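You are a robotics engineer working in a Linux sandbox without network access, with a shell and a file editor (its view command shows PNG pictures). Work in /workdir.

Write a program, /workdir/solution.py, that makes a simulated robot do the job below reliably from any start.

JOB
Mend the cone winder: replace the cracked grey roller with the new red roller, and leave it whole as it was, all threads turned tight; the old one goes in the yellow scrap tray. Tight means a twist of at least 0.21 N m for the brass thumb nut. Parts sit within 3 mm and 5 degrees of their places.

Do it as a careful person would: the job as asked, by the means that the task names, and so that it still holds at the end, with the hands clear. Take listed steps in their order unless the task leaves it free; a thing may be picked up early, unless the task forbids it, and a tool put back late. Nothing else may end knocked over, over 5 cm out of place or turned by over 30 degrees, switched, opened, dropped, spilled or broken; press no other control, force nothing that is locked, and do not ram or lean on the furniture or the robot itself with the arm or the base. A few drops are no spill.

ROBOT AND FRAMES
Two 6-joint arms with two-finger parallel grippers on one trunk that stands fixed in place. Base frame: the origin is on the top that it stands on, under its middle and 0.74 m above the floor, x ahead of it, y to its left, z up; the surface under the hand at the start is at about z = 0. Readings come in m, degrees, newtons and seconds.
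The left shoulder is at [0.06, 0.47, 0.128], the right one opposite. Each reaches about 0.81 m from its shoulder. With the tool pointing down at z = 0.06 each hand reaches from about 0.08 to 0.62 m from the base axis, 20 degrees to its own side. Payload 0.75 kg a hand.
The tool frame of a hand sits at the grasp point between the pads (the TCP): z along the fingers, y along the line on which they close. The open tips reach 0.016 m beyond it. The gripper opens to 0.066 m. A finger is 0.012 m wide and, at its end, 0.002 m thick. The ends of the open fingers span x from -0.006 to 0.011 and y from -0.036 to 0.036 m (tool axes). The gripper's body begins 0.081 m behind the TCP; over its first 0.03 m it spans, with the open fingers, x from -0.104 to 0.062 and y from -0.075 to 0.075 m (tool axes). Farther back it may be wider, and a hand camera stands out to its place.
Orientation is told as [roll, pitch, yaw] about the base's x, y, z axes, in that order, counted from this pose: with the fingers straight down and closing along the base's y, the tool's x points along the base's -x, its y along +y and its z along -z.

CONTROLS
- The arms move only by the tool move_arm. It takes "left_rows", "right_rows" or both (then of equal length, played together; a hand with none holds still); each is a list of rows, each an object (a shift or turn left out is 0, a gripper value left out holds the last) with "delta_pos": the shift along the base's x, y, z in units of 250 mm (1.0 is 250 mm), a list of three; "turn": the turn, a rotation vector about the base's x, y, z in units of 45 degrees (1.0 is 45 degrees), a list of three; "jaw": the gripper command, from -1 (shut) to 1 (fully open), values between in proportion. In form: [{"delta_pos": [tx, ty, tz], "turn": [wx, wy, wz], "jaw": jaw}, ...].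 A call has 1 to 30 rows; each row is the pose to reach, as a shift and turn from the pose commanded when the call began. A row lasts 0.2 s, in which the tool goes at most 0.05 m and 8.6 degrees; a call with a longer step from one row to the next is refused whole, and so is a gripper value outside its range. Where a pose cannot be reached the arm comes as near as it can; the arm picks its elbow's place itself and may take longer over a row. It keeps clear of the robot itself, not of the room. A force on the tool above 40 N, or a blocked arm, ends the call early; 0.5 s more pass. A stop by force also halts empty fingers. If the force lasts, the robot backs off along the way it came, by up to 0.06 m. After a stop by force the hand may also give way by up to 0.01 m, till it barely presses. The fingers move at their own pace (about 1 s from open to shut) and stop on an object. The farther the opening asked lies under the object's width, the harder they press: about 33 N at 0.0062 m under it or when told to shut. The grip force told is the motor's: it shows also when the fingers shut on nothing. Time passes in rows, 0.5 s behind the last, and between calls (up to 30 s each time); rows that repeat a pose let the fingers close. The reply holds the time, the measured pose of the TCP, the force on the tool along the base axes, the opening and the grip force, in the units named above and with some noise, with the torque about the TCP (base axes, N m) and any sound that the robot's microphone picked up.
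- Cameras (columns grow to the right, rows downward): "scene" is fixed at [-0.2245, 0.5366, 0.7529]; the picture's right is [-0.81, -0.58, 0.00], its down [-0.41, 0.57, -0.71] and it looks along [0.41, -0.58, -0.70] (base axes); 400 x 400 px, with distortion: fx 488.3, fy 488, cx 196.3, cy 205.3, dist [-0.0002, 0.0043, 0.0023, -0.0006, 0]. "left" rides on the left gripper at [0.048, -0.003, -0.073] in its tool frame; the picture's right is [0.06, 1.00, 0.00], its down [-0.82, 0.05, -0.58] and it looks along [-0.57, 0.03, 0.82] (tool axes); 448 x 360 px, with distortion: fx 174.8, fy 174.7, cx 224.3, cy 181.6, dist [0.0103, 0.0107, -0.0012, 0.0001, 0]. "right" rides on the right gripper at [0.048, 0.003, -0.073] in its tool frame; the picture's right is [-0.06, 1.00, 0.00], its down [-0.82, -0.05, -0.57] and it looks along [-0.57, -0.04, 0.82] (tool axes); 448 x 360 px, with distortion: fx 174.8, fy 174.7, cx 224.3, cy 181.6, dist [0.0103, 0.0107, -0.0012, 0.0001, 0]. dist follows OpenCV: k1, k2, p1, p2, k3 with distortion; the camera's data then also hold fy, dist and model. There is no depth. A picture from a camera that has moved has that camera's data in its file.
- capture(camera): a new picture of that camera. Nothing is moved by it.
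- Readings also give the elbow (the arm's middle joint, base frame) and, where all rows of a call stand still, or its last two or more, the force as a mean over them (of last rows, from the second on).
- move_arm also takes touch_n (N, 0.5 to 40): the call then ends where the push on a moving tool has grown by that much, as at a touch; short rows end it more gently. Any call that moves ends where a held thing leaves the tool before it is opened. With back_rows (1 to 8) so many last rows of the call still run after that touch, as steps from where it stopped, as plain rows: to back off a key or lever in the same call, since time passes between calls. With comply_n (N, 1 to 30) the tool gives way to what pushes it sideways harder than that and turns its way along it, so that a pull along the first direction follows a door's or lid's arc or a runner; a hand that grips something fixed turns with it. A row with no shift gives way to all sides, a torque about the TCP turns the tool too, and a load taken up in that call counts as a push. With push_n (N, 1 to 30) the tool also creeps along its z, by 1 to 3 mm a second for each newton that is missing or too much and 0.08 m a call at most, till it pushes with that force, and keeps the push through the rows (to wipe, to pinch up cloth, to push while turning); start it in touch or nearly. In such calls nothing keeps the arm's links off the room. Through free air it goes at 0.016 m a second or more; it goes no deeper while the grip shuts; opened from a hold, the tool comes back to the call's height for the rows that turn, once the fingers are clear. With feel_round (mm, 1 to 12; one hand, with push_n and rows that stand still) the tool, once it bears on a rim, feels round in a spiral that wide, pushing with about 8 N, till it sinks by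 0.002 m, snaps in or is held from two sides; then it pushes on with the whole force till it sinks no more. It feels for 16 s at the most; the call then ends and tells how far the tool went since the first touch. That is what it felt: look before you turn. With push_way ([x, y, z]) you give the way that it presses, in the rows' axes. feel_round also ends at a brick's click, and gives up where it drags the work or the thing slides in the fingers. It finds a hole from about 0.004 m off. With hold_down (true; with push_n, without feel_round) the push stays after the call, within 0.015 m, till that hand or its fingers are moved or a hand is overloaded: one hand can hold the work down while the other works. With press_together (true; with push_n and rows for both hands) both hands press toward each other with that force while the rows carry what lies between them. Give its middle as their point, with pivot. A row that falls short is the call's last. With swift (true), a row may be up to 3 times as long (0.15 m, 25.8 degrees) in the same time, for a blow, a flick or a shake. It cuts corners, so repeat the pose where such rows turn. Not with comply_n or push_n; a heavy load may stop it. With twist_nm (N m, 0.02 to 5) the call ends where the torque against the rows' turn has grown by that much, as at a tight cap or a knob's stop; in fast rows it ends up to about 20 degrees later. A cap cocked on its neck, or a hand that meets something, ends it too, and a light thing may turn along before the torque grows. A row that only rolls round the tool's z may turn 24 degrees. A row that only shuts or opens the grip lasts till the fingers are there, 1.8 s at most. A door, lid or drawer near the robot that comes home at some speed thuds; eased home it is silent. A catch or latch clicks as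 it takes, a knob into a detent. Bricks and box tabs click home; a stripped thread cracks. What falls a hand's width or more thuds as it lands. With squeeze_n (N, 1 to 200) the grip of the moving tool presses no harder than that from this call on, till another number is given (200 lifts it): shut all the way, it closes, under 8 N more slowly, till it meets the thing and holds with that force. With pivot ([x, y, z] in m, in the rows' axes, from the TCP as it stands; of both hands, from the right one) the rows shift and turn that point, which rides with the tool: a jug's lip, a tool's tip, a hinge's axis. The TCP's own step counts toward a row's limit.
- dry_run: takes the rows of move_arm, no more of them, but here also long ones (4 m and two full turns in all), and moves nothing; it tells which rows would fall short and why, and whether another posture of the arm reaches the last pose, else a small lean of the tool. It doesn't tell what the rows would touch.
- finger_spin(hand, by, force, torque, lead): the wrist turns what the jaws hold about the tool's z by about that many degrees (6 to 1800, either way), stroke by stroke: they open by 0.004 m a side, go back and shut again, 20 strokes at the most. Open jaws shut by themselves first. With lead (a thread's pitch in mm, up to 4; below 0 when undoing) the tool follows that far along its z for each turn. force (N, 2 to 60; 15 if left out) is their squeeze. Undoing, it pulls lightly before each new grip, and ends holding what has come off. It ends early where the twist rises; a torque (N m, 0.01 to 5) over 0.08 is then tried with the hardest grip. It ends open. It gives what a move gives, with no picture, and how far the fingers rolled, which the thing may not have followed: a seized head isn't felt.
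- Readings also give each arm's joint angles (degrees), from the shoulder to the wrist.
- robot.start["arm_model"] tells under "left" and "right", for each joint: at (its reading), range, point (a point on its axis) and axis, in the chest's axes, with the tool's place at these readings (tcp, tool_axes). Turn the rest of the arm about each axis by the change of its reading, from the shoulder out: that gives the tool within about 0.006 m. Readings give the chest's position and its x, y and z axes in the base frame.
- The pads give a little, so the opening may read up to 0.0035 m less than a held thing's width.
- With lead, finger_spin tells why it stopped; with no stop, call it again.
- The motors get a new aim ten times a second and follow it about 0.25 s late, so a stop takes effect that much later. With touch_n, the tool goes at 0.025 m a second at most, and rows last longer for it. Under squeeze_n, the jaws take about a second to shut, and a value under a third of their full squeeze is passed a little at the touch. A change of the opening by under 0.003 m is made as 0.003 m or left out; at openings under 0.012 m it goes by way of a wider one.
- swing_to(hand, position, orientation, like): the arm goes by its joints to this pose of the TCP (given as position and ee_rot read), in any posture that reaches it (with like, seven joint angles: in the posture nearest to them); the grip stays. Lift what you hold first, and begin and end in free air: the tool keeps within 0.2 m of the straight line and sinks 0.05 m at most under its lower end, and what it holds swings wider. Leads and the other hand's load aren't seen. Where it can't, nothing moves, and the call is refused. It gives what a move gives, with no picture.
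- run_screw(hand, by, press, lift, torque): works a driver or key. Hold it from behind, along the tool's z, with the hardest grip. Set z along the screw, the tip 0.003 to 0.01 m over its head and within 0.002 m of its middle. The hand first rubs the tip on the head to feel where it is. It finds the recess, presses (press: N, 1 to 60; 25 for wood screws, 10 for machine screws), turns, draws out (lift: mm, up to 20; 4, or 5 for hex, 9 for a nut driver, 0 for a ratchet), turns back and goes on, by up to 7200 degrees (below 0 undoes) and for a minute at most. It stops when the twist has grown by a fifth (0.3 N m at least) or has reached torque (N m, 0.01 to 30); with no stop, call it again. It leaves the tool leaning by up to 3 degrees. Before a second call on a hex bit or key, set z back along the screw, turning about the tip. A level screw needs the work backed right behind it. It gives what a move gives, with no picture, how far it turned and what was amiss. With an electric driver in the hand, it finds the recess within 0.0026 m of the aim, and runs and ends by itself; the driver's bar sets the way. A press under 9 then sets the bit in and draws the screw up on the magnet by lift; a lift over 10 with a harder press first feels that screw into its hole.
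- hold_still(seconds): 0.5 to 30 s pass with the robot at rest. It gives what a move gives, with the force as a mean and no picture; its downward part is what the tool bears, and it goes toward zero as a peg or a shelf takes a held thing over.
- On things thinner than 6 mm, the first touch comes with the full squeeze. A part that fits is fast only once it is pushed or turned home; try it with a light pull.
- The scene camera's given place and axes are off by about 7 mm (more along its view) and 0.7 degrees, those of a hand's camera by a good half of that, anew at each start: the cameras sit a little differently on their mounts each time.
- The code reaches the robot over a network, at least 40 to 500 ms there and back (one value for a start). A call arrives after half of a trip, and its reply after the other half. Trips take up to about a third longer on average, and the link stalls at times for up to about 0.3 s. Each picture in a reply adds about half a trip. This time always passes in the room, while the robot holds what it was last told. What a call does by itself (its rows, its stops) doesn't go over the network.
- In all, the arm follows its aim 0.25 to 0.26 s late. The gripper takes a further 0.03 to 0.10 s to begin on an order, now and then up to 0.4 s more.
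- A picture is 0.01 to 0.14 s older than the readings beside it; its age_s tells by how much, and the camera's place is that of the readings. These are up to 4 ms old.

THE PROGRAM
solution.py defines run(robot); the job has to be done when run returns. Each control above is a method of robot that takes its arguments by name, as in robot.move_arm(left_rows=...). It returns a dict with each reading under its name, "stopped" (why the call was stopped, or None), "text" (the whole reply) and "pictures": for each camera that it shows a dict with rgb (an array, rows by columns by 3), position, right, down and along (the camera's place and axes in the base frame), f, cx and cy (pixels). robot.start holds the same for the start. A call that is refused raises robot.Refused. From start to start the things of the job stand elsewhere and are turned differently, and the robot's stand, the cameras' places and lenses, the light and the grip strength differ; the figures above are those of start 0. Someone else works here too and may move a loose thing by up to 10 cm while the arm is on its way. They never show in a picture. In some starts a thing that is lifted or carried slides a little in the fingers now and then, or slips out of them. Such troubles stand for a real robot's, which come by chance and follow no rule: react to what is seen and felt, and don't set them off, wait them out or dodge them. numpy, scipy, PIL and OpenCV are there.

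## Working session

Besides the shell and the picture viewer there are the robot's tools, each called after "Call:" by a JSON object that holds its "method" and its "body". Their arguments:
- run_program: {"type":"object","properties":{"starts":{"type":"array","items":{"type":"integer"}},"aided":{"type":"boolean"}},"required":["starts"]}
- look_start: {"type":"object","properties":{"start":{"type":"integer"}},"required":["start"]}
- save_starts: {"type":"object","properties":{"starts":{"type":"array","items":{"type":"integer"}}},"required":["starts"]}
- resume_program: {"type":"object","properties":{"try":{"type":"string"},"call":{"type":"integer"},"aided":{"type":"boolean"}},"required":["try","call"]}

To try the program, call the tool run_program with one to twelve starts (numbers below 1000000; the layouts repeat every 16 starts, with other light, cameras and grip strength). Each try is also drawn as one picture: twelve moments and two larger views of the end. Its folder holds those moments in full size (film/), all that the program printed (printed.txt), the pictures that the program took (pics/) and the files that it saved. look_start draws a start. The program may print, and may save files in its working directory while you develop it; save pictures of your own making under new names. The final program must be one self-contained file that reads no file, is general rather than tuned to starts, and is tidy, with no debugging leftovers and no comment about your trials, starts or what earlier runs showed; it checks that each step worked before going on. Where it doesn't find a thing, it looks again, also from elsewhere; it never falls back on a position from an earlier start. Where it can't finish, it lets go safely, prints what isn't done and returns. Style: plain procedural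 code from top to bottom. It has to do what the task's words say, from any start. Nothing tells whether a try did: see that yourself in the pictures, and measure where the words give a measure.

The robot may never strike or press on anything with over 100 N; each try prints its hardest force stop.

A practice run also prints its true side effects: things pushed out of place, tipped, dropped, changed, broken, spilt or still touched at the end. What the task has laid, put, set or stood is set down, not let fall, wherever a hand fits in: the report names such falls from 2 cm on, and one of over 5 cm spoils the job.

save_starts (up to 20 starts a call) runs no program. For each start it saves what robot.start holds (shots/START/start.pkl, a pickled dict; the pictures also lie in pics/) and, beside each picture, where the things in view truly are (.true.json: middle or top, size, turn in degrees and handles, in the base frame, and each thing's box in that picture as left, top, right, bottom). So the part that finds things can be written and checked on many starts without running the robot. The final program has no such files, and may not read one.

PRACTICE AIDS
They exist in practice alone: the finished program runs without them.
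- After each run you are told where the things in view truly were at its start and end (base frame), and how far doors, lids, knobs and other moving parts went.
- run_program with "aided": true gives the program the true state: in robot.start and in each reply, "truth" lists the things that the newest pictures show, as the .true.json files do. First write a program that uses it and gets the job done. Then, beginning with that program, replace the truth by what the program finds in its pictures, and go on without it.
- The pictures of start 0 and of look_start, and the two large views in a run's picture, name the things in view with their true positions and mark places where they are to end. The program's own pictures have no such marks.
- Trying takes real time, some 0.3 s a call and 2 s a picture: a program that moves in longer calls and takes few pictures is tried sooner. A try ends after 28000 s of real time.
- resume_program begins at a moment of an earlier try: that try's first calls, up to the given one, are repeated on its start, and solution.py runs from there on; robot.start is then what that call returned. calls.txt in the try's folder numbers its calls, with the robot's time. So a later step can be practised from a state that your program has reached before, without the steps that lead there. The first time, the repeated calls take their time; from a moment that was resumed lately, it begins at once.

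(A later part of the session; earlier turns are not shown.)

View /workdir/pics/m.png

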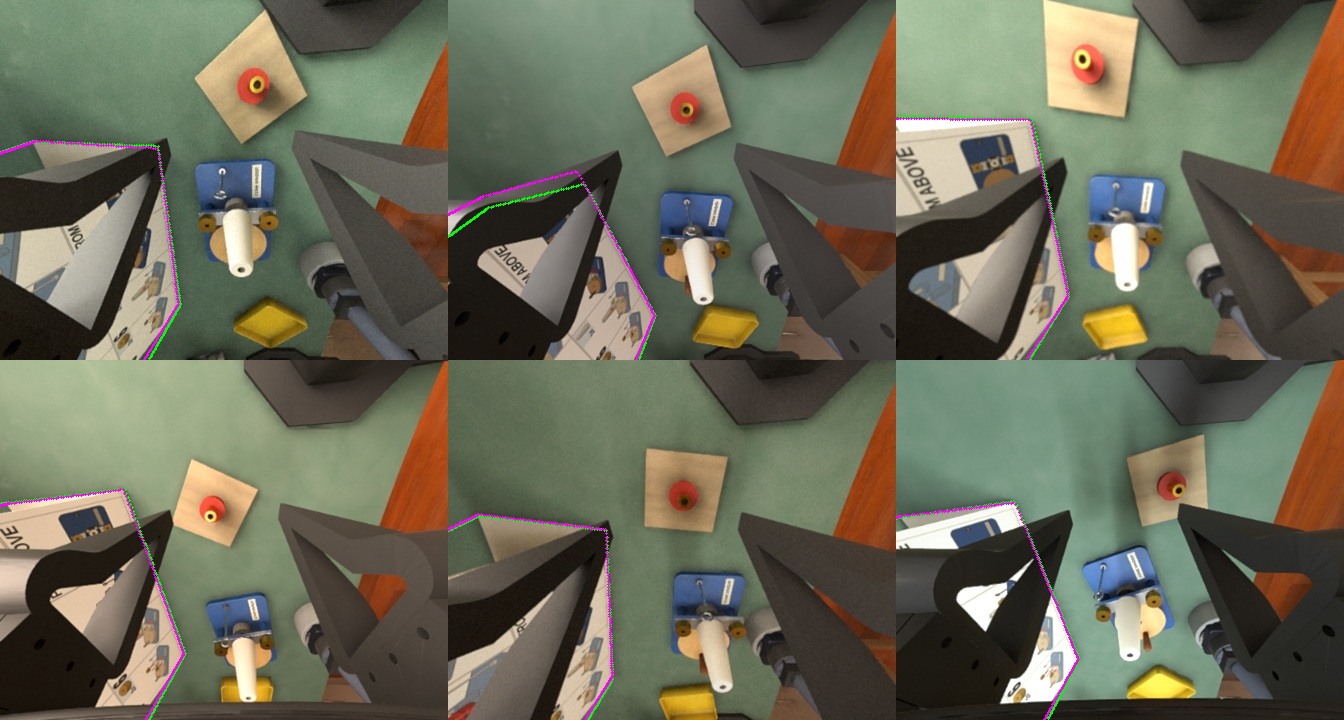

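```bash
cd /workdir && wc -l src/*.py && cat src/f_job.py | sed -n 1,420p
```

```text
   96 src/a_geom.py
  269 src/b_arm.py
  258 src/c_see.py
  161 src/d_model.py
   61 src/e_cal.py
  947 src/f_job.py
 1792 total
# ---------------------------------------------------------------- getting about

class Trouble(Exception):
    """A step did not work."""


def must(worked, why):
    if not worked:
        raise Trouble(why)


HAND_YAW = {"left": -90 * DEG, "right": 90 * DEG}  # keeps the gripper's long side off the far edge of the table
LOOKOUTS = {"right": [(0.18, -0.15), (0.19, -0.3), (0.33, -0.5), (0.18, -0.02)],
            "left": [(0.18, 0.24), (0.18, 0.08), (0.25, 0.33)]}
GATE = (0.19, -0.31)     # the way between the winder and the right arm's side of the table
SIDE = -0.42             # where that side begins
FAR, EDGE = 0.31, -0.34  # the hand keeps out of the corner beyond these, where the leaflet stands
KEEP_OUT = body(*[np.array([[x, EDGE, z], [0.6, EDGE, z], [0.6, 0.3, z], [x, 0.3, z]]) / MM
                  for x, z in ((FAR, 0), (FAR + 0.1, 0.27))])
POLE = cone(0, 0, 45, 0, 45, 400)


def polar(arm, point):
    """A point's distance and bearing from the arm's shoulder."""
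    dx, dy = point[:2] - arm.points[0, :2]
    return np.hypot(dx, dy), np.arctan2(dy, dx)


def lean_to(arm, x, y, height=0.0):
    """How far the hand has to lean outward to get to a place with its elbow still well bent."""
    distance = polar(arm, np.array([x, y]))[0] + 0.7 * max(height - 0.15, 0)
    return np.interp(distance, [0.433, 0.66], [-10 * DEG, 38 * DEG])


def apart(a, b):
    return np.hypot(*(a[:2, 3] - b[:2, 3]))


def lowest(arm, pose):
    """The height of the fingertips, or of the underside of what they hold."""
    if arm.held:
        return apply(pose @ arm.grip, corners_of(*FORMS[arm.held].shape))[:, 2].min()
    return apply(pose, TIPS)[2]


def holds(arm):
    return abs(arm.width - FORMS[arm.held].width) < 4 * MM


def check_hold(arm):
    must(not arm.held or holds(arm), "the %s slipped" % arm.held)


def move(arm, *goals, pace=0.03):
    arrived = travel(arm, goals, pace)
    check_hold(arm)
    must(arrived, "the %s arm was stopped: %s" % (arm.name, arm.reply["stopped"]))


def hand_points(width):
    """Points all over the two fingers and the gripper's body, in the tool's frame."""
    fingers = [ndimage.zoom(hull.reshape(2, 2, 2, 3), (4, 2.5, 1.5, 1), order=1) for hull in finger_hulls(width)]
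    gripper = np.mgrid[-104:66:18j, -75:75:16j, -80:-150:2j].reshape(3, -1).T * MM
    return np.r_[np.reshape(fingers, (-1, 3)), gripper]


def obstacles(job, arm, but=None):
    """The bodies of the winder and of the loose parts."""
    bodies = [] if arm.winder is None else placed(winder_bodies(job.fitted), arm.winder)
    for name, (kind, pose) in job.places.items():
        bodies += [] if name == but else placed(FORMS[kind].shape, pose)
    return bodies


def cells_of(points):
    """Where points lie on a map of 2 m by 2 m round the robot, in millimetres."""
    return np.int32(np.clip(points[:, :2] / MM + 1000.5, 0, 1999))


def relief(bodies, margin):
    """The map of the bodies' heights, with each body widened by margin."""
    sections = []
    for each in bodies:
        rings = np.linspace(each.low, each.high, 2 + int(np.linalg.norm((each.high - each.low).mean(0)) / 0.015))
        sections += list(np.hstack([rings[:-1], rings[1:]]))
    heights = np.full((2000, 2000), -1, np.float32)
    for corners in sorted(sections, key=lambda corners: corners[:, 2].max()):
        hull, top = cv2.convexHull(cells_of(corners)), corners[:, 2].max()
        cv2.fillConvexPoly(heights, hull, top)
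        cv2.polylines(heights, [hull], True, top, max(round(2 * margin / MM), 1))
    return heights


def headroom(heights, points):
    """How far the points lie above a map of heights."""
    columns, rows = cells_of(points).T
    return (points[:, 2] - heights[rows, columns]).min()


def at_height(arm, pose, height):
    return raised(pose, height - lowest(arm, pose))


def waypoints(arm, goal):
    """Closely spaced poses on the way to the goal."""
    stops = [arm.pose, goal]
    if arm.name == "right" and (arm.pose[1, 3] < SIDE) != (goal[1, 3] < SIDE):
        stops.insert(1, shift(*GATE, goal[2, 3]) @ down(HAND_YAW["right"]))
    for k in reversed(range(1, len(stops))):
        a, b = stops[k - 1:k + 1]
        if abs(yaw_of(a) - yaw_of(b)) > 150 * DEG:  # the wrist can't roll right round
            stops.insert(k, shift(*(a + b)[:3, 3] / 2) @ down((yaw_of(a) + yaw_of(b)) / 2))
    poses = stops[:1]
    for a, b in zip(stops, stops[1:]):
        way = gap(a, b)
        count = int(max(np.hypot(*way[:2]) / 0.02, np.linalg.norm(way[3:]) / (12 * DEG))) + 1
        poses += [moved(a, way * (k + 1) / count) for k in range(count)]
    return poses


def go_over(job, arm, goal):
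    """Goes to the goal, or above it where it lies low; a part is carried no higher than it has to be."""
    poses, ground = waypoints(arm, goal), relief(obstacles(job, arm), 0.02)
    points = hand_points(max(arm.width, (arm.jaw + 1) * OPEN / 2))
    if arm.held:
        points = np.r_[points, apply(arm.grip, corners_of(*FORMS[arm.held].shape))]
    ends = [lowest(arm, arm.pose), lowest(arm, goal)]
    needs = [0.012 - headroom(ground, apply(at_height(arm, pose, 0), points)) for pose in poses]
    needs = np.maximum(ndimage.maximum_filter1d(needs, 3), 0.03 if arm.held else max(0.1, min(ends)))
    needs[[0, -1]] = np.maximum(needs[[0, -1]], ends)
    steps = np.arange(len(poses))
    heights = (needs - 0.02 * np.abs(steps - steps[:, None])).max(1)
    if heights[0] > ends[0] + 5 * MM:
        move(arm, at_height(arm, arm.pose, heights[0]), pace=0.015)
    move(arm, *[at_height(arm, pose, height) for pose, height in zip(poses[1:], heights[1:])])


def look_down(job, arm, x, y, height=0.22):
    """A picture from above a place, or from as near as the leaflet and the robot itself allow."""
    if x > FAR - 0.04 and y > EDGE - 0.12:
        x, y = (x, EDGE - 0.12) if y < EDGE else (FAR - 0.04, y)
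    x = max(x, np.interp(abs(y), [0.1, 0.2, 0.3, 0.38], [0.15, 0.06, 0.06, 0.21]))
    go_over(job, arm, shift(x, y, height) @ down(HAND_YAW[arm.name], lean_to(arm, x, y, height)))
    return capture(arm)


def retire(job, arm):
    x, y = (0.25, 0.35) if arm.name == "left" else (0.24, -0.39)
    go_over(job, arm, shift(x, y, 0.24) @ down(HAND_YAW[arm.name] / 2))


# ---------------------------------------------------------------- finding the winder

UNKNOWN = np.r_[[20 * MM] * 2, 15 * MM, [4 * DEG] * 2, 6 * DEG]    # how far a thing may lie from a guess
LOOSE = np.r_[[8 * MM] * 2, 4 * MM, [1.5 * DEG] * 2, 6 * DEG]
TILTED = np.r_[[8 * MM] * 2, 4 * MM, [10 * DEG] * 2, 6 * DEG]
RESTING = np.r_[[8 * MM] * 2, 0.8 * MM, [1 * DEG] * 2, 6 * DEG]
KNOWN = np.r_[[3 * MM] * 2, 1.5 * MM, [0.3 * DEG] * 2, 1 * DEG]
SEATED = np.r_[[0.7 * MM] * 2, 5 * MM, [1 * DEG] * 2, 2 * DEG]
CAUGHT = np.r_[[2.5 * MM] * 2, 5 * MM, [8 * DEG] * 3]
IN_HAND = np.r_[4 * MM, 0.5 * MM, 1.5 * MM, 0.5 * DEG, 1.5 * DEG, 0.5 * DEG]
SLID = np.r_[10 * MM, 2 * MM, 6 * MM, 0.5 * DEG, 1.5 * DEG, 0.5 * DEG]
ASKEW = np.r_[6 * MM, 1 * MM, 6 * MM, 8 * DEG, 12 * DEG, 1 * DEG]


def level(pose, height=0.0):
    return flat(*pose[:2, 3], yaw_of(pose), height)


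def blind(arm, view, margin=2):
    return hidden(view, [(FORMS[arm.held].shape, view.tool @ arm.grip)] if arm.held else [], margin)


def is_good(found, count, share=0.6):
    """Whether that share of a fit's edges match, and that many of them; fewer do where the share is higher."""
    return found.share > share and merit(found) >= share * count


def merit(found):
    return found.share * found.count


def best(fits):
    return max(fits, key=merit)


def find(view, bodies, mask, near, radius, period, sigma, ignored=0):
    """The fits of a thing at this pose and all round it; ignored pixels start no fit."""
    cell = 4 * MM if np.abs(bodies[-1].low).max() > 0.065 else 2 * MM
    yaws = np.arange(0, max(period, DEG), 5 * DEG)
    return [fit(view, bodies, pose, sigma, mask, (10, 7, 5, 3, 2, 2) if cell > 3 * MM else (5, 3, 2, 2))
            for pose in [near] + search(view, bodies, mask | ignored, near[:3, 3], radius, yaws, cell, 5)]


def find_winder(job, arm, sigma):
    for x, y in LOOKOUTS[arm.name][::3] * 2 if arm.name == "right" else [(0.18, 0.08), (0.2, 0.15)] * 2:
        view = look_down(job, arm, x, y, 0.25)
        found = best(find(view, winder_bodies(job.fitted), blind(arm, view, 6), flat(x, y), 0.3, ONE_WAY, sigma))
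        if is_good(found, 80):
            arm.winder = level(found.pose)
            return
    raise Trouble("the winder is not to be seen")


def see_grip(arm, view):
    """Measures how the part in the hand sits; False if it isn't made out."""
    check_hold(arm)
    each, mask, guess = FORMS[arm.held], hidden(view, margin=1), view.tool @ arm.grip
    found = fit(view, each.shape, guess, IN_HAND, mask, (5, 3, 2, 2))
    if not is_good(found, 35, 0.75):
        wide = best(fit(view, each.shape, guess, sigma, mask, (16, 12, 8, 5, 3, 3, 2, 2), each.hold)
                    for sigma in (SLID, ASKEW))
        found = wide if merit(wide) > 1.3 * merit(found) else found
    seen = is_good(found, 35) or is_good(found, 130, 0.45)
    if seen:
        arm.grip = inverse(view.tool) @ found.pose
    return seen


def look(job, arm):
    """Measures the winder, and how the part in the hand sits, in one picture."""
    view = capture(arm)
    if arm.held:  # on the winder it may be too hidden
        must(see_grip(arm, view) or arm.tied, "the %s is not to be seen in the hand" % arm.held)
    bodies, mask = winder_bodies(job.fitted), blind(arm, view)
    found = fit(view, bodies, level(arm.winder), KNOWN, mask, (5, 3, 2, 2))
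    if not is_good(found, 60):
        found = best([found, fit(view, bodies, level(arm.winder), LOOSE, mask, (14, 10, 7, 5, 3, 2, 2))])
    must(is_good(found, 70, 0.48), "the winder is not where it was")
    arm.winder = found.pose
    return view


def seat_offset(job, arm, name, lifts, sigmas=(SEATED,)):
    """How far a part is seen from its place on the winder, at about one of these lifts; None if it isn't there."""
    view = look(job, arm)
    mask = hidden(view, [(winder_bodies(job.fitted, name), arm.winder)])
    seat = arm.winder @ PARTS[name].seat
    found = best(fit(view, FORMS[name].shape, raised(seat, lift), sigma, mask, (7, 5, 3, 2, 2))
                 for lift, sigma in product(lifts, sigmas))
    return gap(seat, found.pose) if is_good(found, 20) else None


# Looks that calibrate an arm: outward from the pin, sideways, height, roll, lean and opening.
SURVEY = [(-0.06, 0, 0.19, 0, -12, 0.066), (-0.1, 0, 0.13, 0, 0, 0.05), (-0.09, -0.03, 0.175, 35, 0, 0.04),
          (-0.02, 0, 0.18, -45, 0, 0.066), (0.02, 0, 0.185, -85, 0, 0.05), (0, 0, 0.185, -110, -15, 0.066),
          (-0.05, 0, 0.22, -30, 10, 0.033), (-0.02, 0, 0.18, 0, 25, 0.066)]


def survey(job, arm):
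    """Calibrates the arm on the winder, seen from several sides; False if the looks don't agree."""
    views, fits, fingers = [], [], None
    side = 1 if arm.name == "right" else -1
    for out, across, height, roll, lean, width in SURVEY:
        distance, bearing = polar(arm, arm.winder[:3, 3])
        reach = 0.52 + 0.2 * np.sin(min(lean, 20) * DEG) - 0.7 * (height - 0.13)
        goal = flat(*arm.points[0, :2], bearing) @ shift(min(distance + out, reach), side * across, height)
        arm.jaw = 2 * width / OPEN - 1
        if height > arm.pose[2, 3] + 0.03:
            move(arm, raised(arm.pose, 0.03))
        move(arm, goal @ down(side * roll * DEG, lean * DEG))
        view = capture(arm)
        found = fit(view, winder_bodies(job.fitted, reach=3), arm.winder, UNKNOWN / min(1 + len(views), 4),
                    hidden(view, margin=3), (14, 9, 5, 3, 2, 2))
        if not is_good(found, 60):
            continue
        views.append(view)
        fits.append(found)
        if len(views) in (1, 4, 7):
            fingers = fit_fingers(arm, views)
        arm.winder, misfits = calibrate(arm, views, fits, fingers)
    return len(views) >= 6 and misfits[1:].max() < 8


# ---------------------------------------------------------------- things on the table

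# Where the parts that come off are best put down, the room that each needs, and what it takes up along x and y.
SPOTS = {"far nut": (0.3, -0.485, 0.04, 0.016, 0.016), "near nut": (0.355, -0.485, 0.035, 0.016, 0.016),
         "bar": (0.3, -0.625, 0.07, 0.06, 0.016), "core": (0.395, -0.56, 0.06, 0.024, 0.024),
         "turning": (0.5, -0.62, 0.085, 0, 0)}
PUSH = 0.055                        # how far the fingers go to push a part out of a tight place
DECKS = np.array([2, 14, 32]) * MM  # the heights of the table or what lies flat on it, the base and the crank wheel


def choose_spots(job, arm):
    """Picks bare patches of table on the right arm's side: one for each part, and one to right a fallen part on."""
    cell = 4 * MM
    xs, ys = np.arange(0.1, 0.65, cell), np.arange(-0.8, -0.3, cell)
    gx, gy = np.meshgrid(xs, ys, indexing="ij")
    distance = np.hypot(gx - arm.points[0, 0], gy - arm.points[0, 1])
    wanted = (distance > 0.2) & (distance < 0.48) & (gx > 0.22) & (gy < SIDE - 0.035)
    bare = np.zeros(gx.shape, np.uint8)
    for x, y in [(0.32, -0.45), (0.4, -0.58)]:
        view = look_down(job, arm, x, y)
        pixels = plane_pixels(view, xs, ys, 0.0)
        light = np.log(cv2.GaussianBlur(sample(view.image, pixels), (0, 0), 0.8) + 10)
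        hue, seen = light - light.mean(2, keepdims=True), is_free(hidden(view, margin=4), pixels)
        usual = np.median(hue[seen & wanted], axis=0)
        bare |= seen & (np.linalg.norm(hue - usual, axis=2) < 0.5 * np.linalg.norm(usual) + 0.02)
    for name, (x, y, needs, half_x, half_y) in SPOTS.items():
        room = cv2.distanceTransform(bare, cv2.DIST_L2, 5) * cell
        if name == "turning":  # the hand leans far over toward +y
            room = np.minimum(room, np.roll(room, -int(0.12 / cell), axis=1))
        cost = np.hypot(gx - x, gy - y) + 20 * np.maximum(needs - room, 0) + 9 * ~wanted
        i, j = np.unravel_index(cost.argmin(), cost.shape)
        must(room[i, j] > 0.03, "there is no room on the table")
        job.spots[name] = flat(xs[i], ys[j], 0 if half_x > half_y else HAND_YAW["right"])
        bare[(np.abs(gx - xs[i]) < half_x) & (np.abs(gy - ys[j]) < half_y)] = 0


def find_tray(job, arm):
    for x, y in LOOKOUTS[arm.name] * 2:
        view = look_down(job, arm, x, y)
        found = best(find(view, TRAY, blind(arm, view, 3), flat(x, y), 0.22, np.pi / 2, LOOSE))
        if is_good(found, 50, 0.5):
            return found.pose
    raise Trouble("the tray is not to be seen")


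def off_deck(arm, pose):
    """How far a loose part is seen from resting on the table, the winder's base or its crank wheel."""
    x, y, z = apply(inverse(arm.winder), pose[:3, 3])
    off_base, off_wheel = max(abs(x + 0.028) - 0.109, abs(y) - 0.064), np.hypot(x + 0.073, y) - 0.052
    under = [off_base > 0, off_base < 0.008 and off_wheel > 0, off_wheel < 0.02]
    return np.abs(z - DECKS[under]).min()


def is_vacant(job, arm, name, pose):
    """Whether a place lies within reach, and clear of the leaflet, the robot's pole and the other parts."""
    x, y = pose[:2, 3]
    return ((x < FAR or y < EDGE) and np.hypot(x, y) > 0.06 and polar(arm, pose[:3, 3])[0] < 0.66
            and all(apart(pose, at) > 0.02 for other, (_, at) in job.places.items() if other != name))


def fits_on_decks(arm, view, each, mask, near, radius, ignored):
    """A form's fits on each surface near a place."""
    fits = []
    for deck in DECKS[:3 if apart(near, arm.winder) < radius + 0.14 else 1]:
        area = (raised(near, deck - near[2, 3]), radius)
        if deck > DECKS[0] and radius > 0.12:
            area = (arm.winder @ shift(-0.028, 0, deck), 0.12)
        fits += find(view, each.shape, mask, *area, each.period, LOOSE, ignored)
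    return fits


def fit_leaning(view, shape, mask, rough):
    """The fit of a part that leans on an edge, in a list, if it is clearly better than its rough upright fit."""
    pivot, tilts = shift(0, 0, 0.015), np.arange(-36, 37, 12) * DEG
    starts = [rough.pose @ pivot @ twist([0, 0, 0, *tilt, 0]) @ inverse(pivot) for tilt in product(tilts, tilts)]
    found = best(fit(view, shape, start, TILTED, mask, (7, 5, 3, 3, 2, 2), pivot[2, 3]) for start in starts)
    return [found] if found.share > rough.share + 0.15 else []


def see_loose(job, arm, view, name, near, radius, share, count):
    """The forms and poses in which a part shows near a place, with that share of its edges; the likeliest first."""
    mask = hidden(view, [(winder_bodies(job.fitted)[:-len(BASE)], arm.winder)])
    hued = of_hue(view, PARTS[name].hue)
    ignored = 1 - cv2.dilate(np.uint8(hued), np.ones((9, 9)))
    falls = PARTS[name].falls if name in job.unsure else []
    may_lean = name in job.unsure and radius < 0.12 and apart(near, job.spots["turning"]) > 0.04
    sightings = []
    for kind, seen in [(name, view), *product(falls, (view, silhouette(view)))]:
        fits = fits_on_decks(arm, seen, FORMS[kind], mask, near, radius, ignored)
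        if may_lean and seen is view and kind in (name, "upturned nut") and 0.35 < best(fits).share < 0.8:
            fits += fit_leaning(view, FORMS[kind].shape, mask, best(fits))
        for found in fits:
            filled, off = filled_share(view, FORMS[kind].shape, found.pose, mask, hued), off_deck(arm, found.pose)
            if (is_good(found, count, share) and (filled > 0.25 or is_good(found, 55, 0.55)) and off < 0.014
                    and is_vacant(job, arm, name, found.pose)):
                sightings.append((found.share + 0.5 * np.log(found.count) + 0.3 * filled - 12 * off, kind, found.pose))
    return [sighting[1:] for sighting in sorted(sightings, key=lambda sighting: -sighting[0])]


def find_spare(job, arm, name):
    for x, y in LOOKOUTS[arm.name][1:] + LOOKOUTS[arm.name]:
        sightings = see_loose(job, arm, look_down(job, arm, x, y, 0.2), name, flat(x, y), 0.22, 0.5, 20)
        if sightings:
            job.places[name] = sightings[0]
            return
    raise Trouble("the %s is not to be seen" % name)


def opening_for(kind):
    return FORMS[kind].width + (0.02 if "core" in kind else 0.016)


def squared(kind, pose, yaw):
    """A form's pose between fingers that close on it at this yaw: they leave it only its tilt about their line."""
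    hold, tilt = FORMS[kind].hold, np.arcsin(pose[:2, 2] @ [np.cos(yaw), np.sin(yaw)])
    rot = turn([0, 0, yaw]) @ turn([0, tilt if abs(tilt) > 5 * DEG else 0, 0])
    return frame(rot, apply(pose, [0, 0, hold])) @ shift(0, 0, -hold)


def reach_for(job, arm, name, kind, pose):
    """The tool's pose that takes a loose part from above with room for the hand; None if there is none."""
    each, usual = FORMS[kind], HAND_YAW[arm.name]
    middle = usual * 2 / 3  # of the yaws that the wrist reaches all over this side
    turns = np.r_[wrap(yaw_of(pose) - middle, np.pi)]
    if each.period == ROUND:
        downhill = wrap(np.arctan2(pose[1, 2], pose[0, 2]) - middle, np.pi)
        turns = np.arange(-90, 90, 15) * DEG if pose[2, 2] > np.cos(15 * DEG) else np.r_[downhill]
    grounds = [relief(obstacles(job, arm, name) + [KEEP_OUT], margin) for margin in (4 * MM, 0)]
    points, alongs = hand_points(opening_for(kind)), [0, 0.036, -0.036] if kind == "bar" else [0]
    for along, ground, lean in product(alongs, grounds, np.r_[0, 15, -15, 30, -28, 40] * DEG):
        x, y, z = apply(pose, [along, 0, each.hold])
        for yaw in sorted(middle + turns, key=lambda yaw: abs(yaw - usual)):
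            goal = flat(x, y, yaw, z - each.hold) @ inverse(grip_on(kind, lean))
            if headroom(ground, apply(goal, points)) > -4 * MM and reaches(arm, raised(goal, 0.09), goal):
                return goal
    return None


def close_in(job, arm, name, pose):
    """Comes down over a place as far as there is room; gives the form and pose of the part there and the way to it."""
    arm.jaw = 1.0
    view = look_down(job, arm, *pose[:2, 3], 0.13)
    for above, share, count in [(0.06, 0.5, 15), (0.03, 0.55, 22), (None, 0.6, 25)]:
        sightings = see_loose(job, arm, view, name, pose, 0.024, share, count)
        if not sightings:
            return None, None, None
```

```bash
cd /workdir && cat dev/leaf1.py && cat mk.sh && cat dev/hooks.py
```

```text
exec(open('/workdir/dev/lib.py').read())
import json,time,re
def leaflet(top):
    return [body(*[np.array([[210,a,z],[-210,a,z],[-210,b,z],[210,b,z]],float) for a,b,z in ((96.5,-96.5,0),(top+0.5,top-0.5,265))],ANY)]
def truth(s):
    t={x['name']:x for x in json.load(open(f'shots/{s%16}/pics/000_scene.true.json'))['things']}
    return [flat(*t[n]['centre'][:2],t[n]['yaw']*DEG) for n in('bridge bar','cone winder leaflet')]
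ims=[]
for r in sorted(glob.glob('runs/062_*')+glob.glob('runs/065_*'))[:int(sys.argv[2])]:
    L=pickle.load(open(r+'/log.pkl','rb'));S=[s for s in L[3] if s[1]=='choose_spots'][0];arm=SimpleNamespace(**S[2]['right'])
    F=[F for F in L[2] if F['call']==S[0]][0];v=view_of(L[1],F);W,T=truth(int(r.split('start')[1]));T=level(arm.winder)@inverse(W)@T
    sh=leaflet(float(sys.argv[1]));t=time.time();mask=hidden(v,[(winder_bodies(S[2]['fitted']),arm.winder)])
    f=best(find(v,sh,mask,flat(0.425,-0.06,-90*DEG),0.12,np.pi,LOOSE));p=f.pose
    e=gap(np.eye(4),inverse(T)@p);e[5]=wrap(e[5],np.pi)
    print(r[-2:],'%.2f/%d'%(f.share,f.count),fmt(e),'%.1fs'%(time.time()-t))
    im=v.picture['rgb'].copy()
    for pose,col in((T,(0,255,0)),(p,(255,0,255))):
        _,px,_=outline(v,inverse(pose)@v.camera,sh[0])
        for x,y in px.round().astype(int):
            if 0<=x<448 and 0<=y<360: cv2.circle(im,(int(x),int(y)),1,col,-1)
    ims.append(im)
cv2.imwrite('pics/m.png',np.vstack([np.hstack(ims[k:k+3]) for k in(0,3)])[...,::-1])
#!/bin/bash
cat src/[a-z]_*.py "$@" dev/hooks.py > solution.py && python3 -m py_compile solution.py


# ======== development hooks (not part of the final program)
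import pickle as _pickle, time as _time, traceback as _tb, copy as _copy
_LOG=[];_FITS=[];_STATES=[];_J={};_DEPTH=[0]
class _Proxy:
    def __init__(s,r): s._r=r;s.start=r.start;s.Refused=r.Refused
    def __getattr__(s,n):
        f=getattr(s._r,n)
        def g(**k):
            try: r=f(**k)
            except s._r.Refused as e:
                print('REFUSED',n,e);_LOG.append((n,k,e.args));raise
            _LOG.append((n,k,r))
            extra=[l for l in r['text'].split('\n') if l and not l.startswith(('clock','left_','right_','chest','taken','stops so far')) and 'joints allow' not in l and 'stops so far' not in l]
            if (r.get('stopped') or extra) and n!='dry_run': _say('!! %s t=%s stopped=%s %s'%(n,r.get('clock'),r.get('stopped'),' | '.join(extra)[:300]))
            return r
        return g
np.set_printoptions(precision=2,suppress=True,linewidth=200)
_OUT=[]
def _say(s):
    line='%4d %s%s'%(len(_LOG),' '*_DEPTH[0],s);_OUT.append(line)
    if s.startswith(('XX','!!')) and 'torque grew' not in s and not ('out of reach' in s and sum('out of reach' in o for o in _OUT)>3): print(line[:150])
def fmt(e): return '[%s | %s]'%(' '.join('%.1f'%v for v in e[:3]*1e3),' '.join('%.1f'%v for v in e[3:]/DEG))
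_fit=fit
def fit(view,bodies,guess,sigma,mask,*a,**k):
    f=_fit(view,bodies,guess,sigma,mask,*a,**k)
    n=[i+1 for i,l in enumerate(_LOG) if l[0]=='capture' and any(p is view.picture for p in l[2]['pictures'].values())]
    found,_=match_edges(view,bodies,f.pose,mask,2);cam=inverse(f.pose)@view.camera
    _FITS.append(dict(call=n[0] if n else 0,uv=project(view,cam,found[:,:3]),miss=edge_misses(view,cam,found),share=f.share,count=f.count,pose=f.pose,guess=guess,camera=view.camera,tool=view.tool,width=view.width,nb=len(bodies),fitted=dict(_J['job'].fitted) if _J else None,sigma=sigma))
    return f
def _last(): F=_FITS[-1];return 'f%d %.2f/%d'%(len(_FITS)-1,F['share'],F['count'])
def _arm(a):
    r=a.reply;n=a.name
    return 'w %.1f F %s b %.1f Tz %.2f'%(a.width*1e3,np.round(r[n+'_contact_force']).astype(int),support(a),r[n+'_ft_torque'][2])
def _freeze(job):
    d={k:v for k,v in vars(job).items() if k not in('left','right')}
    for n in('left','right'): d[n]={k:v for k,v in vars(getattr(job,n)).items() if k not in('robot',)}
    return _copy.deepcopy(d)
def _wrap(name,after=None,head=False):
    if name not in globals(): return
    f=globals()[name]
    def g(*a,**k):
        if a and hasattr(a[0],'fitted'): _J['job']=a[0]
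        if head:
            _say('%s %s'%(name,[x for x in a if isinstance(x,str)] or ''));_DEPTH[0]+=1
            if _J: _STATES.append((len(_LOG),name,_freeze(_J['job'])))
        try: r=f(*a,**k)
        except Trouble as t:
            if not hasattr(t,'told'): t.told=1;_say('XX %s: %s'%(name,t))
            raise
        finally:
            if head: _DEPTH[0]-=1
        if after:
            s=after(r,*a,**k)
            if s: _say(s)
        return r
    g.__name__=name;globals()[name]=g
def _look(r,job,arm,*a,**k):
    s='look %s W %s'%(_last(),fmt(np.r_[arm.winder[:3,3],Rotation.from_matrix(arm.winder[:3,:3]).as_euler('xyz')]))
    if arm.held:
        F=_FITS[-2];s+=' held %.2f/%d grip %s seat %s'%(F['share'],F['count'],fmt(gap(np.eye(4),inverse(grip_on(arm.held))@arm.grip)),fmt(gap(np.eye(4),inverse(arm.winder@PARTS[arm.held].seat)@arm.pose@arm.grip)))
    return s
for _n in 'push_clear choose_spots screw_on lay_on_turning_spot close_in give_up take_off unscrew set_down take_from_table put_on run_down pass_tip draw_off locate retire tighten recover park scrap refit prepare'.split(): _wrap(_n,head=True)
_wrap('look',_look)
_wrap('slide',lambda r,arm,goal,point=(0,0,0),*a,**k:'slide %s %s %s'%(r,fmt(miss_at(arm.pose,goal,point)),_arm(arm)))
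_wrap('settle',lambda r,arm,goal,point=(0,0,0),*a,**k:'settle %s %s'%(r,fmt(miss_at(arm.pose,goal,point))) if not r or len(a)<3 else None)
_wrap('survey',lambda r,job,arm:'survey %s %s mount %s zeros %s shares %s'%(r,arm.name,fmt(arm.cal[:6]),arm.cal[6:12]/DEG,[round(F['share'],2) for F in _FITS[-8:]]))
_wrap('seat_offset',lambda r,job,arm,name,*a:'seat %s %s %s'%(name,_last(),r is not None and fmt(r)))
def _loose(r,job,arm,view,name,near,radius,*a):
    idx=[k for k,F in enumerate(_FITS) if F['call']==_FITS[-1]['call']]
    def tag(p):
        k=[k for k in idx if _FITS[k]['pose'] is p];return 'f%d %.2f/%d'%(k[0],_FITS[k[0]]['share'],_FITS[k[0]]['count']) if k else ''
    top=sorted(idx,key=lambda k:-_FITS[k]['share']*min(_FITS[k]['count'],30))[:2]
    return 'loose %s %s'%('; '.join('%s %s %d %s'%(k,(p[:3,3]*1e3).round().astype(int),round(yaw_of(p)/DEG),tag(p)) for k,p in r[:2]),'' if r else 'none, best '+str(['%s %s'%(tag(_FITS[k]['pose']),(_FITS[k]['pose'][:3,3]*1e3).round().astype(int)) for k in top]))
_wrap('see_loose',_loose)
_wrap('reach_for',lambda r,*a:'no reach' if r is None else 'reach yaw %.0f tilt %.0f'%(yaw_of(r)/DEG,np.arccos(min(1,-r[2,2]))/DEG) if abs(abs(yaw_of(r))-90*DEG)>5*DEG or r[2,2]>-0.99 else None)
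_wrap('go_over',lambda r,job,arm,goal:'carried at %.0f'%(1e3*lowest(arm,arm.pose)) if arm.held else None)
_wrap('choose_spots',lambda r,job,arm:'spots %s'%{k:v[:2,3] for k,v in job.spots.items()})
_wrap('check_place',lambda r,job,arm,name:'stands %s %s'%(_last(),fmt(gap(_FITS[-1]['guess'],_FITS[-1]['pose']))))
_wrap('dip',lambda r,arm,depth:'dip %.1f -> %s %s'%(depth*1e3,fmt(gap(np.eye(4),over_seat(arm))),_arm(arm)))
_wrap('nudge',lambda r,arm,goal,point=None,rise=None,**k:'step Tz %.2f w %.1f %s'%(arm.reply[arm.name+'_ft_torque'][2],arm.width*1e3,fmt(gap(np.eye(4),over_seat(arm)))) if arm.held and _STATES and _STATES[-1][1]=='tighten' else None)
def _roll(r,arm,by,**k):
    name=arm.held;rel=inverse(arm.winder@PARTS[name].seat)@arm.pose@grip_on(name)
    if abs(by)<10*DEG: return 'step Tz %.2f w %.1f'%(arm.reply[arm.name+'_ft_torque'][2],arm.width*1e3)
    return 'roll %s %s %s'%(r,fmt(gap(np.eye(4),rel)),_arm(arm))
_wrap('roll',_roll)
STEPS=[(t,globals().get(s.__name__,s),a,b) for t,s,a,b in STEPS]
def _thaw(d,robot):
    job=SimpleNamespace(**{'unsure':set(),'centres':{'core':np.zeros(2)},**d})
    for n in('left','right'): setattr(job,n,SimpleNamespace(robot=robot,**d[n]))
    _J['job']=job
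    return job
_SENDS=[];_send=send
def send(arm,path,plays,**k):
    q0,p0=arm.q,arm.play.copy();r=_send(arm,path,plays,**k)
    _SENDS.append((len(_LOG),arm.name,q0,path[-1],p0,plays[-1],arm.q,arm.effort,arm.tied,arm.width,support(arm),arm.pose));return r
_run=run
def run(robot):
    t=_time.process_time()
    try: _run(_Proxy(robot))
    except Exception as e: print('EXC',repr(e),[(f.name,f.lineno) for f in _tb.extract_tb(e.__traceback__) if f.name!='g'])
    finally:
        open('trace.txt','w').write('\n'.join(_OUT)+'\n')
        _pickle.dump((_J.get('start',robot.start),_LOG,_FITS,_STATES,_freeze(_J['job']) if _J else None,_SENDS),open('log.pkl','wb'));print('cpu',round(_time.process_time()-t,1),'calls',len(_LOG),'pics',sum(l[0]=='capture' for l in _LOG))
_wrap('see_grip',lambda r,arm,view:'grip %s %s %s'%(r,_last(),fmt(gap(np.eye(4),inverse(grip_on(arm.held))@arm.grip))) if not r or _FITS[-1]['sigma'] is not IN_HAND or _STATES[-1][1] in('close_in',) else None)
_wrap('lies_in',lambda r,*a:'in tray %s'%r)
_wrap('push_clear',lambda r,job,arm,name,kind,pose:'pushed %s from %s to %s tool yaw %.0f axis %s'%(r,(pose[:3,3]*1e3).round(),(job.places[name][1][:3,3]*1e3).round(),yaw_of(arm.pose)/DEG,arm.pose[:2,2]))
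```

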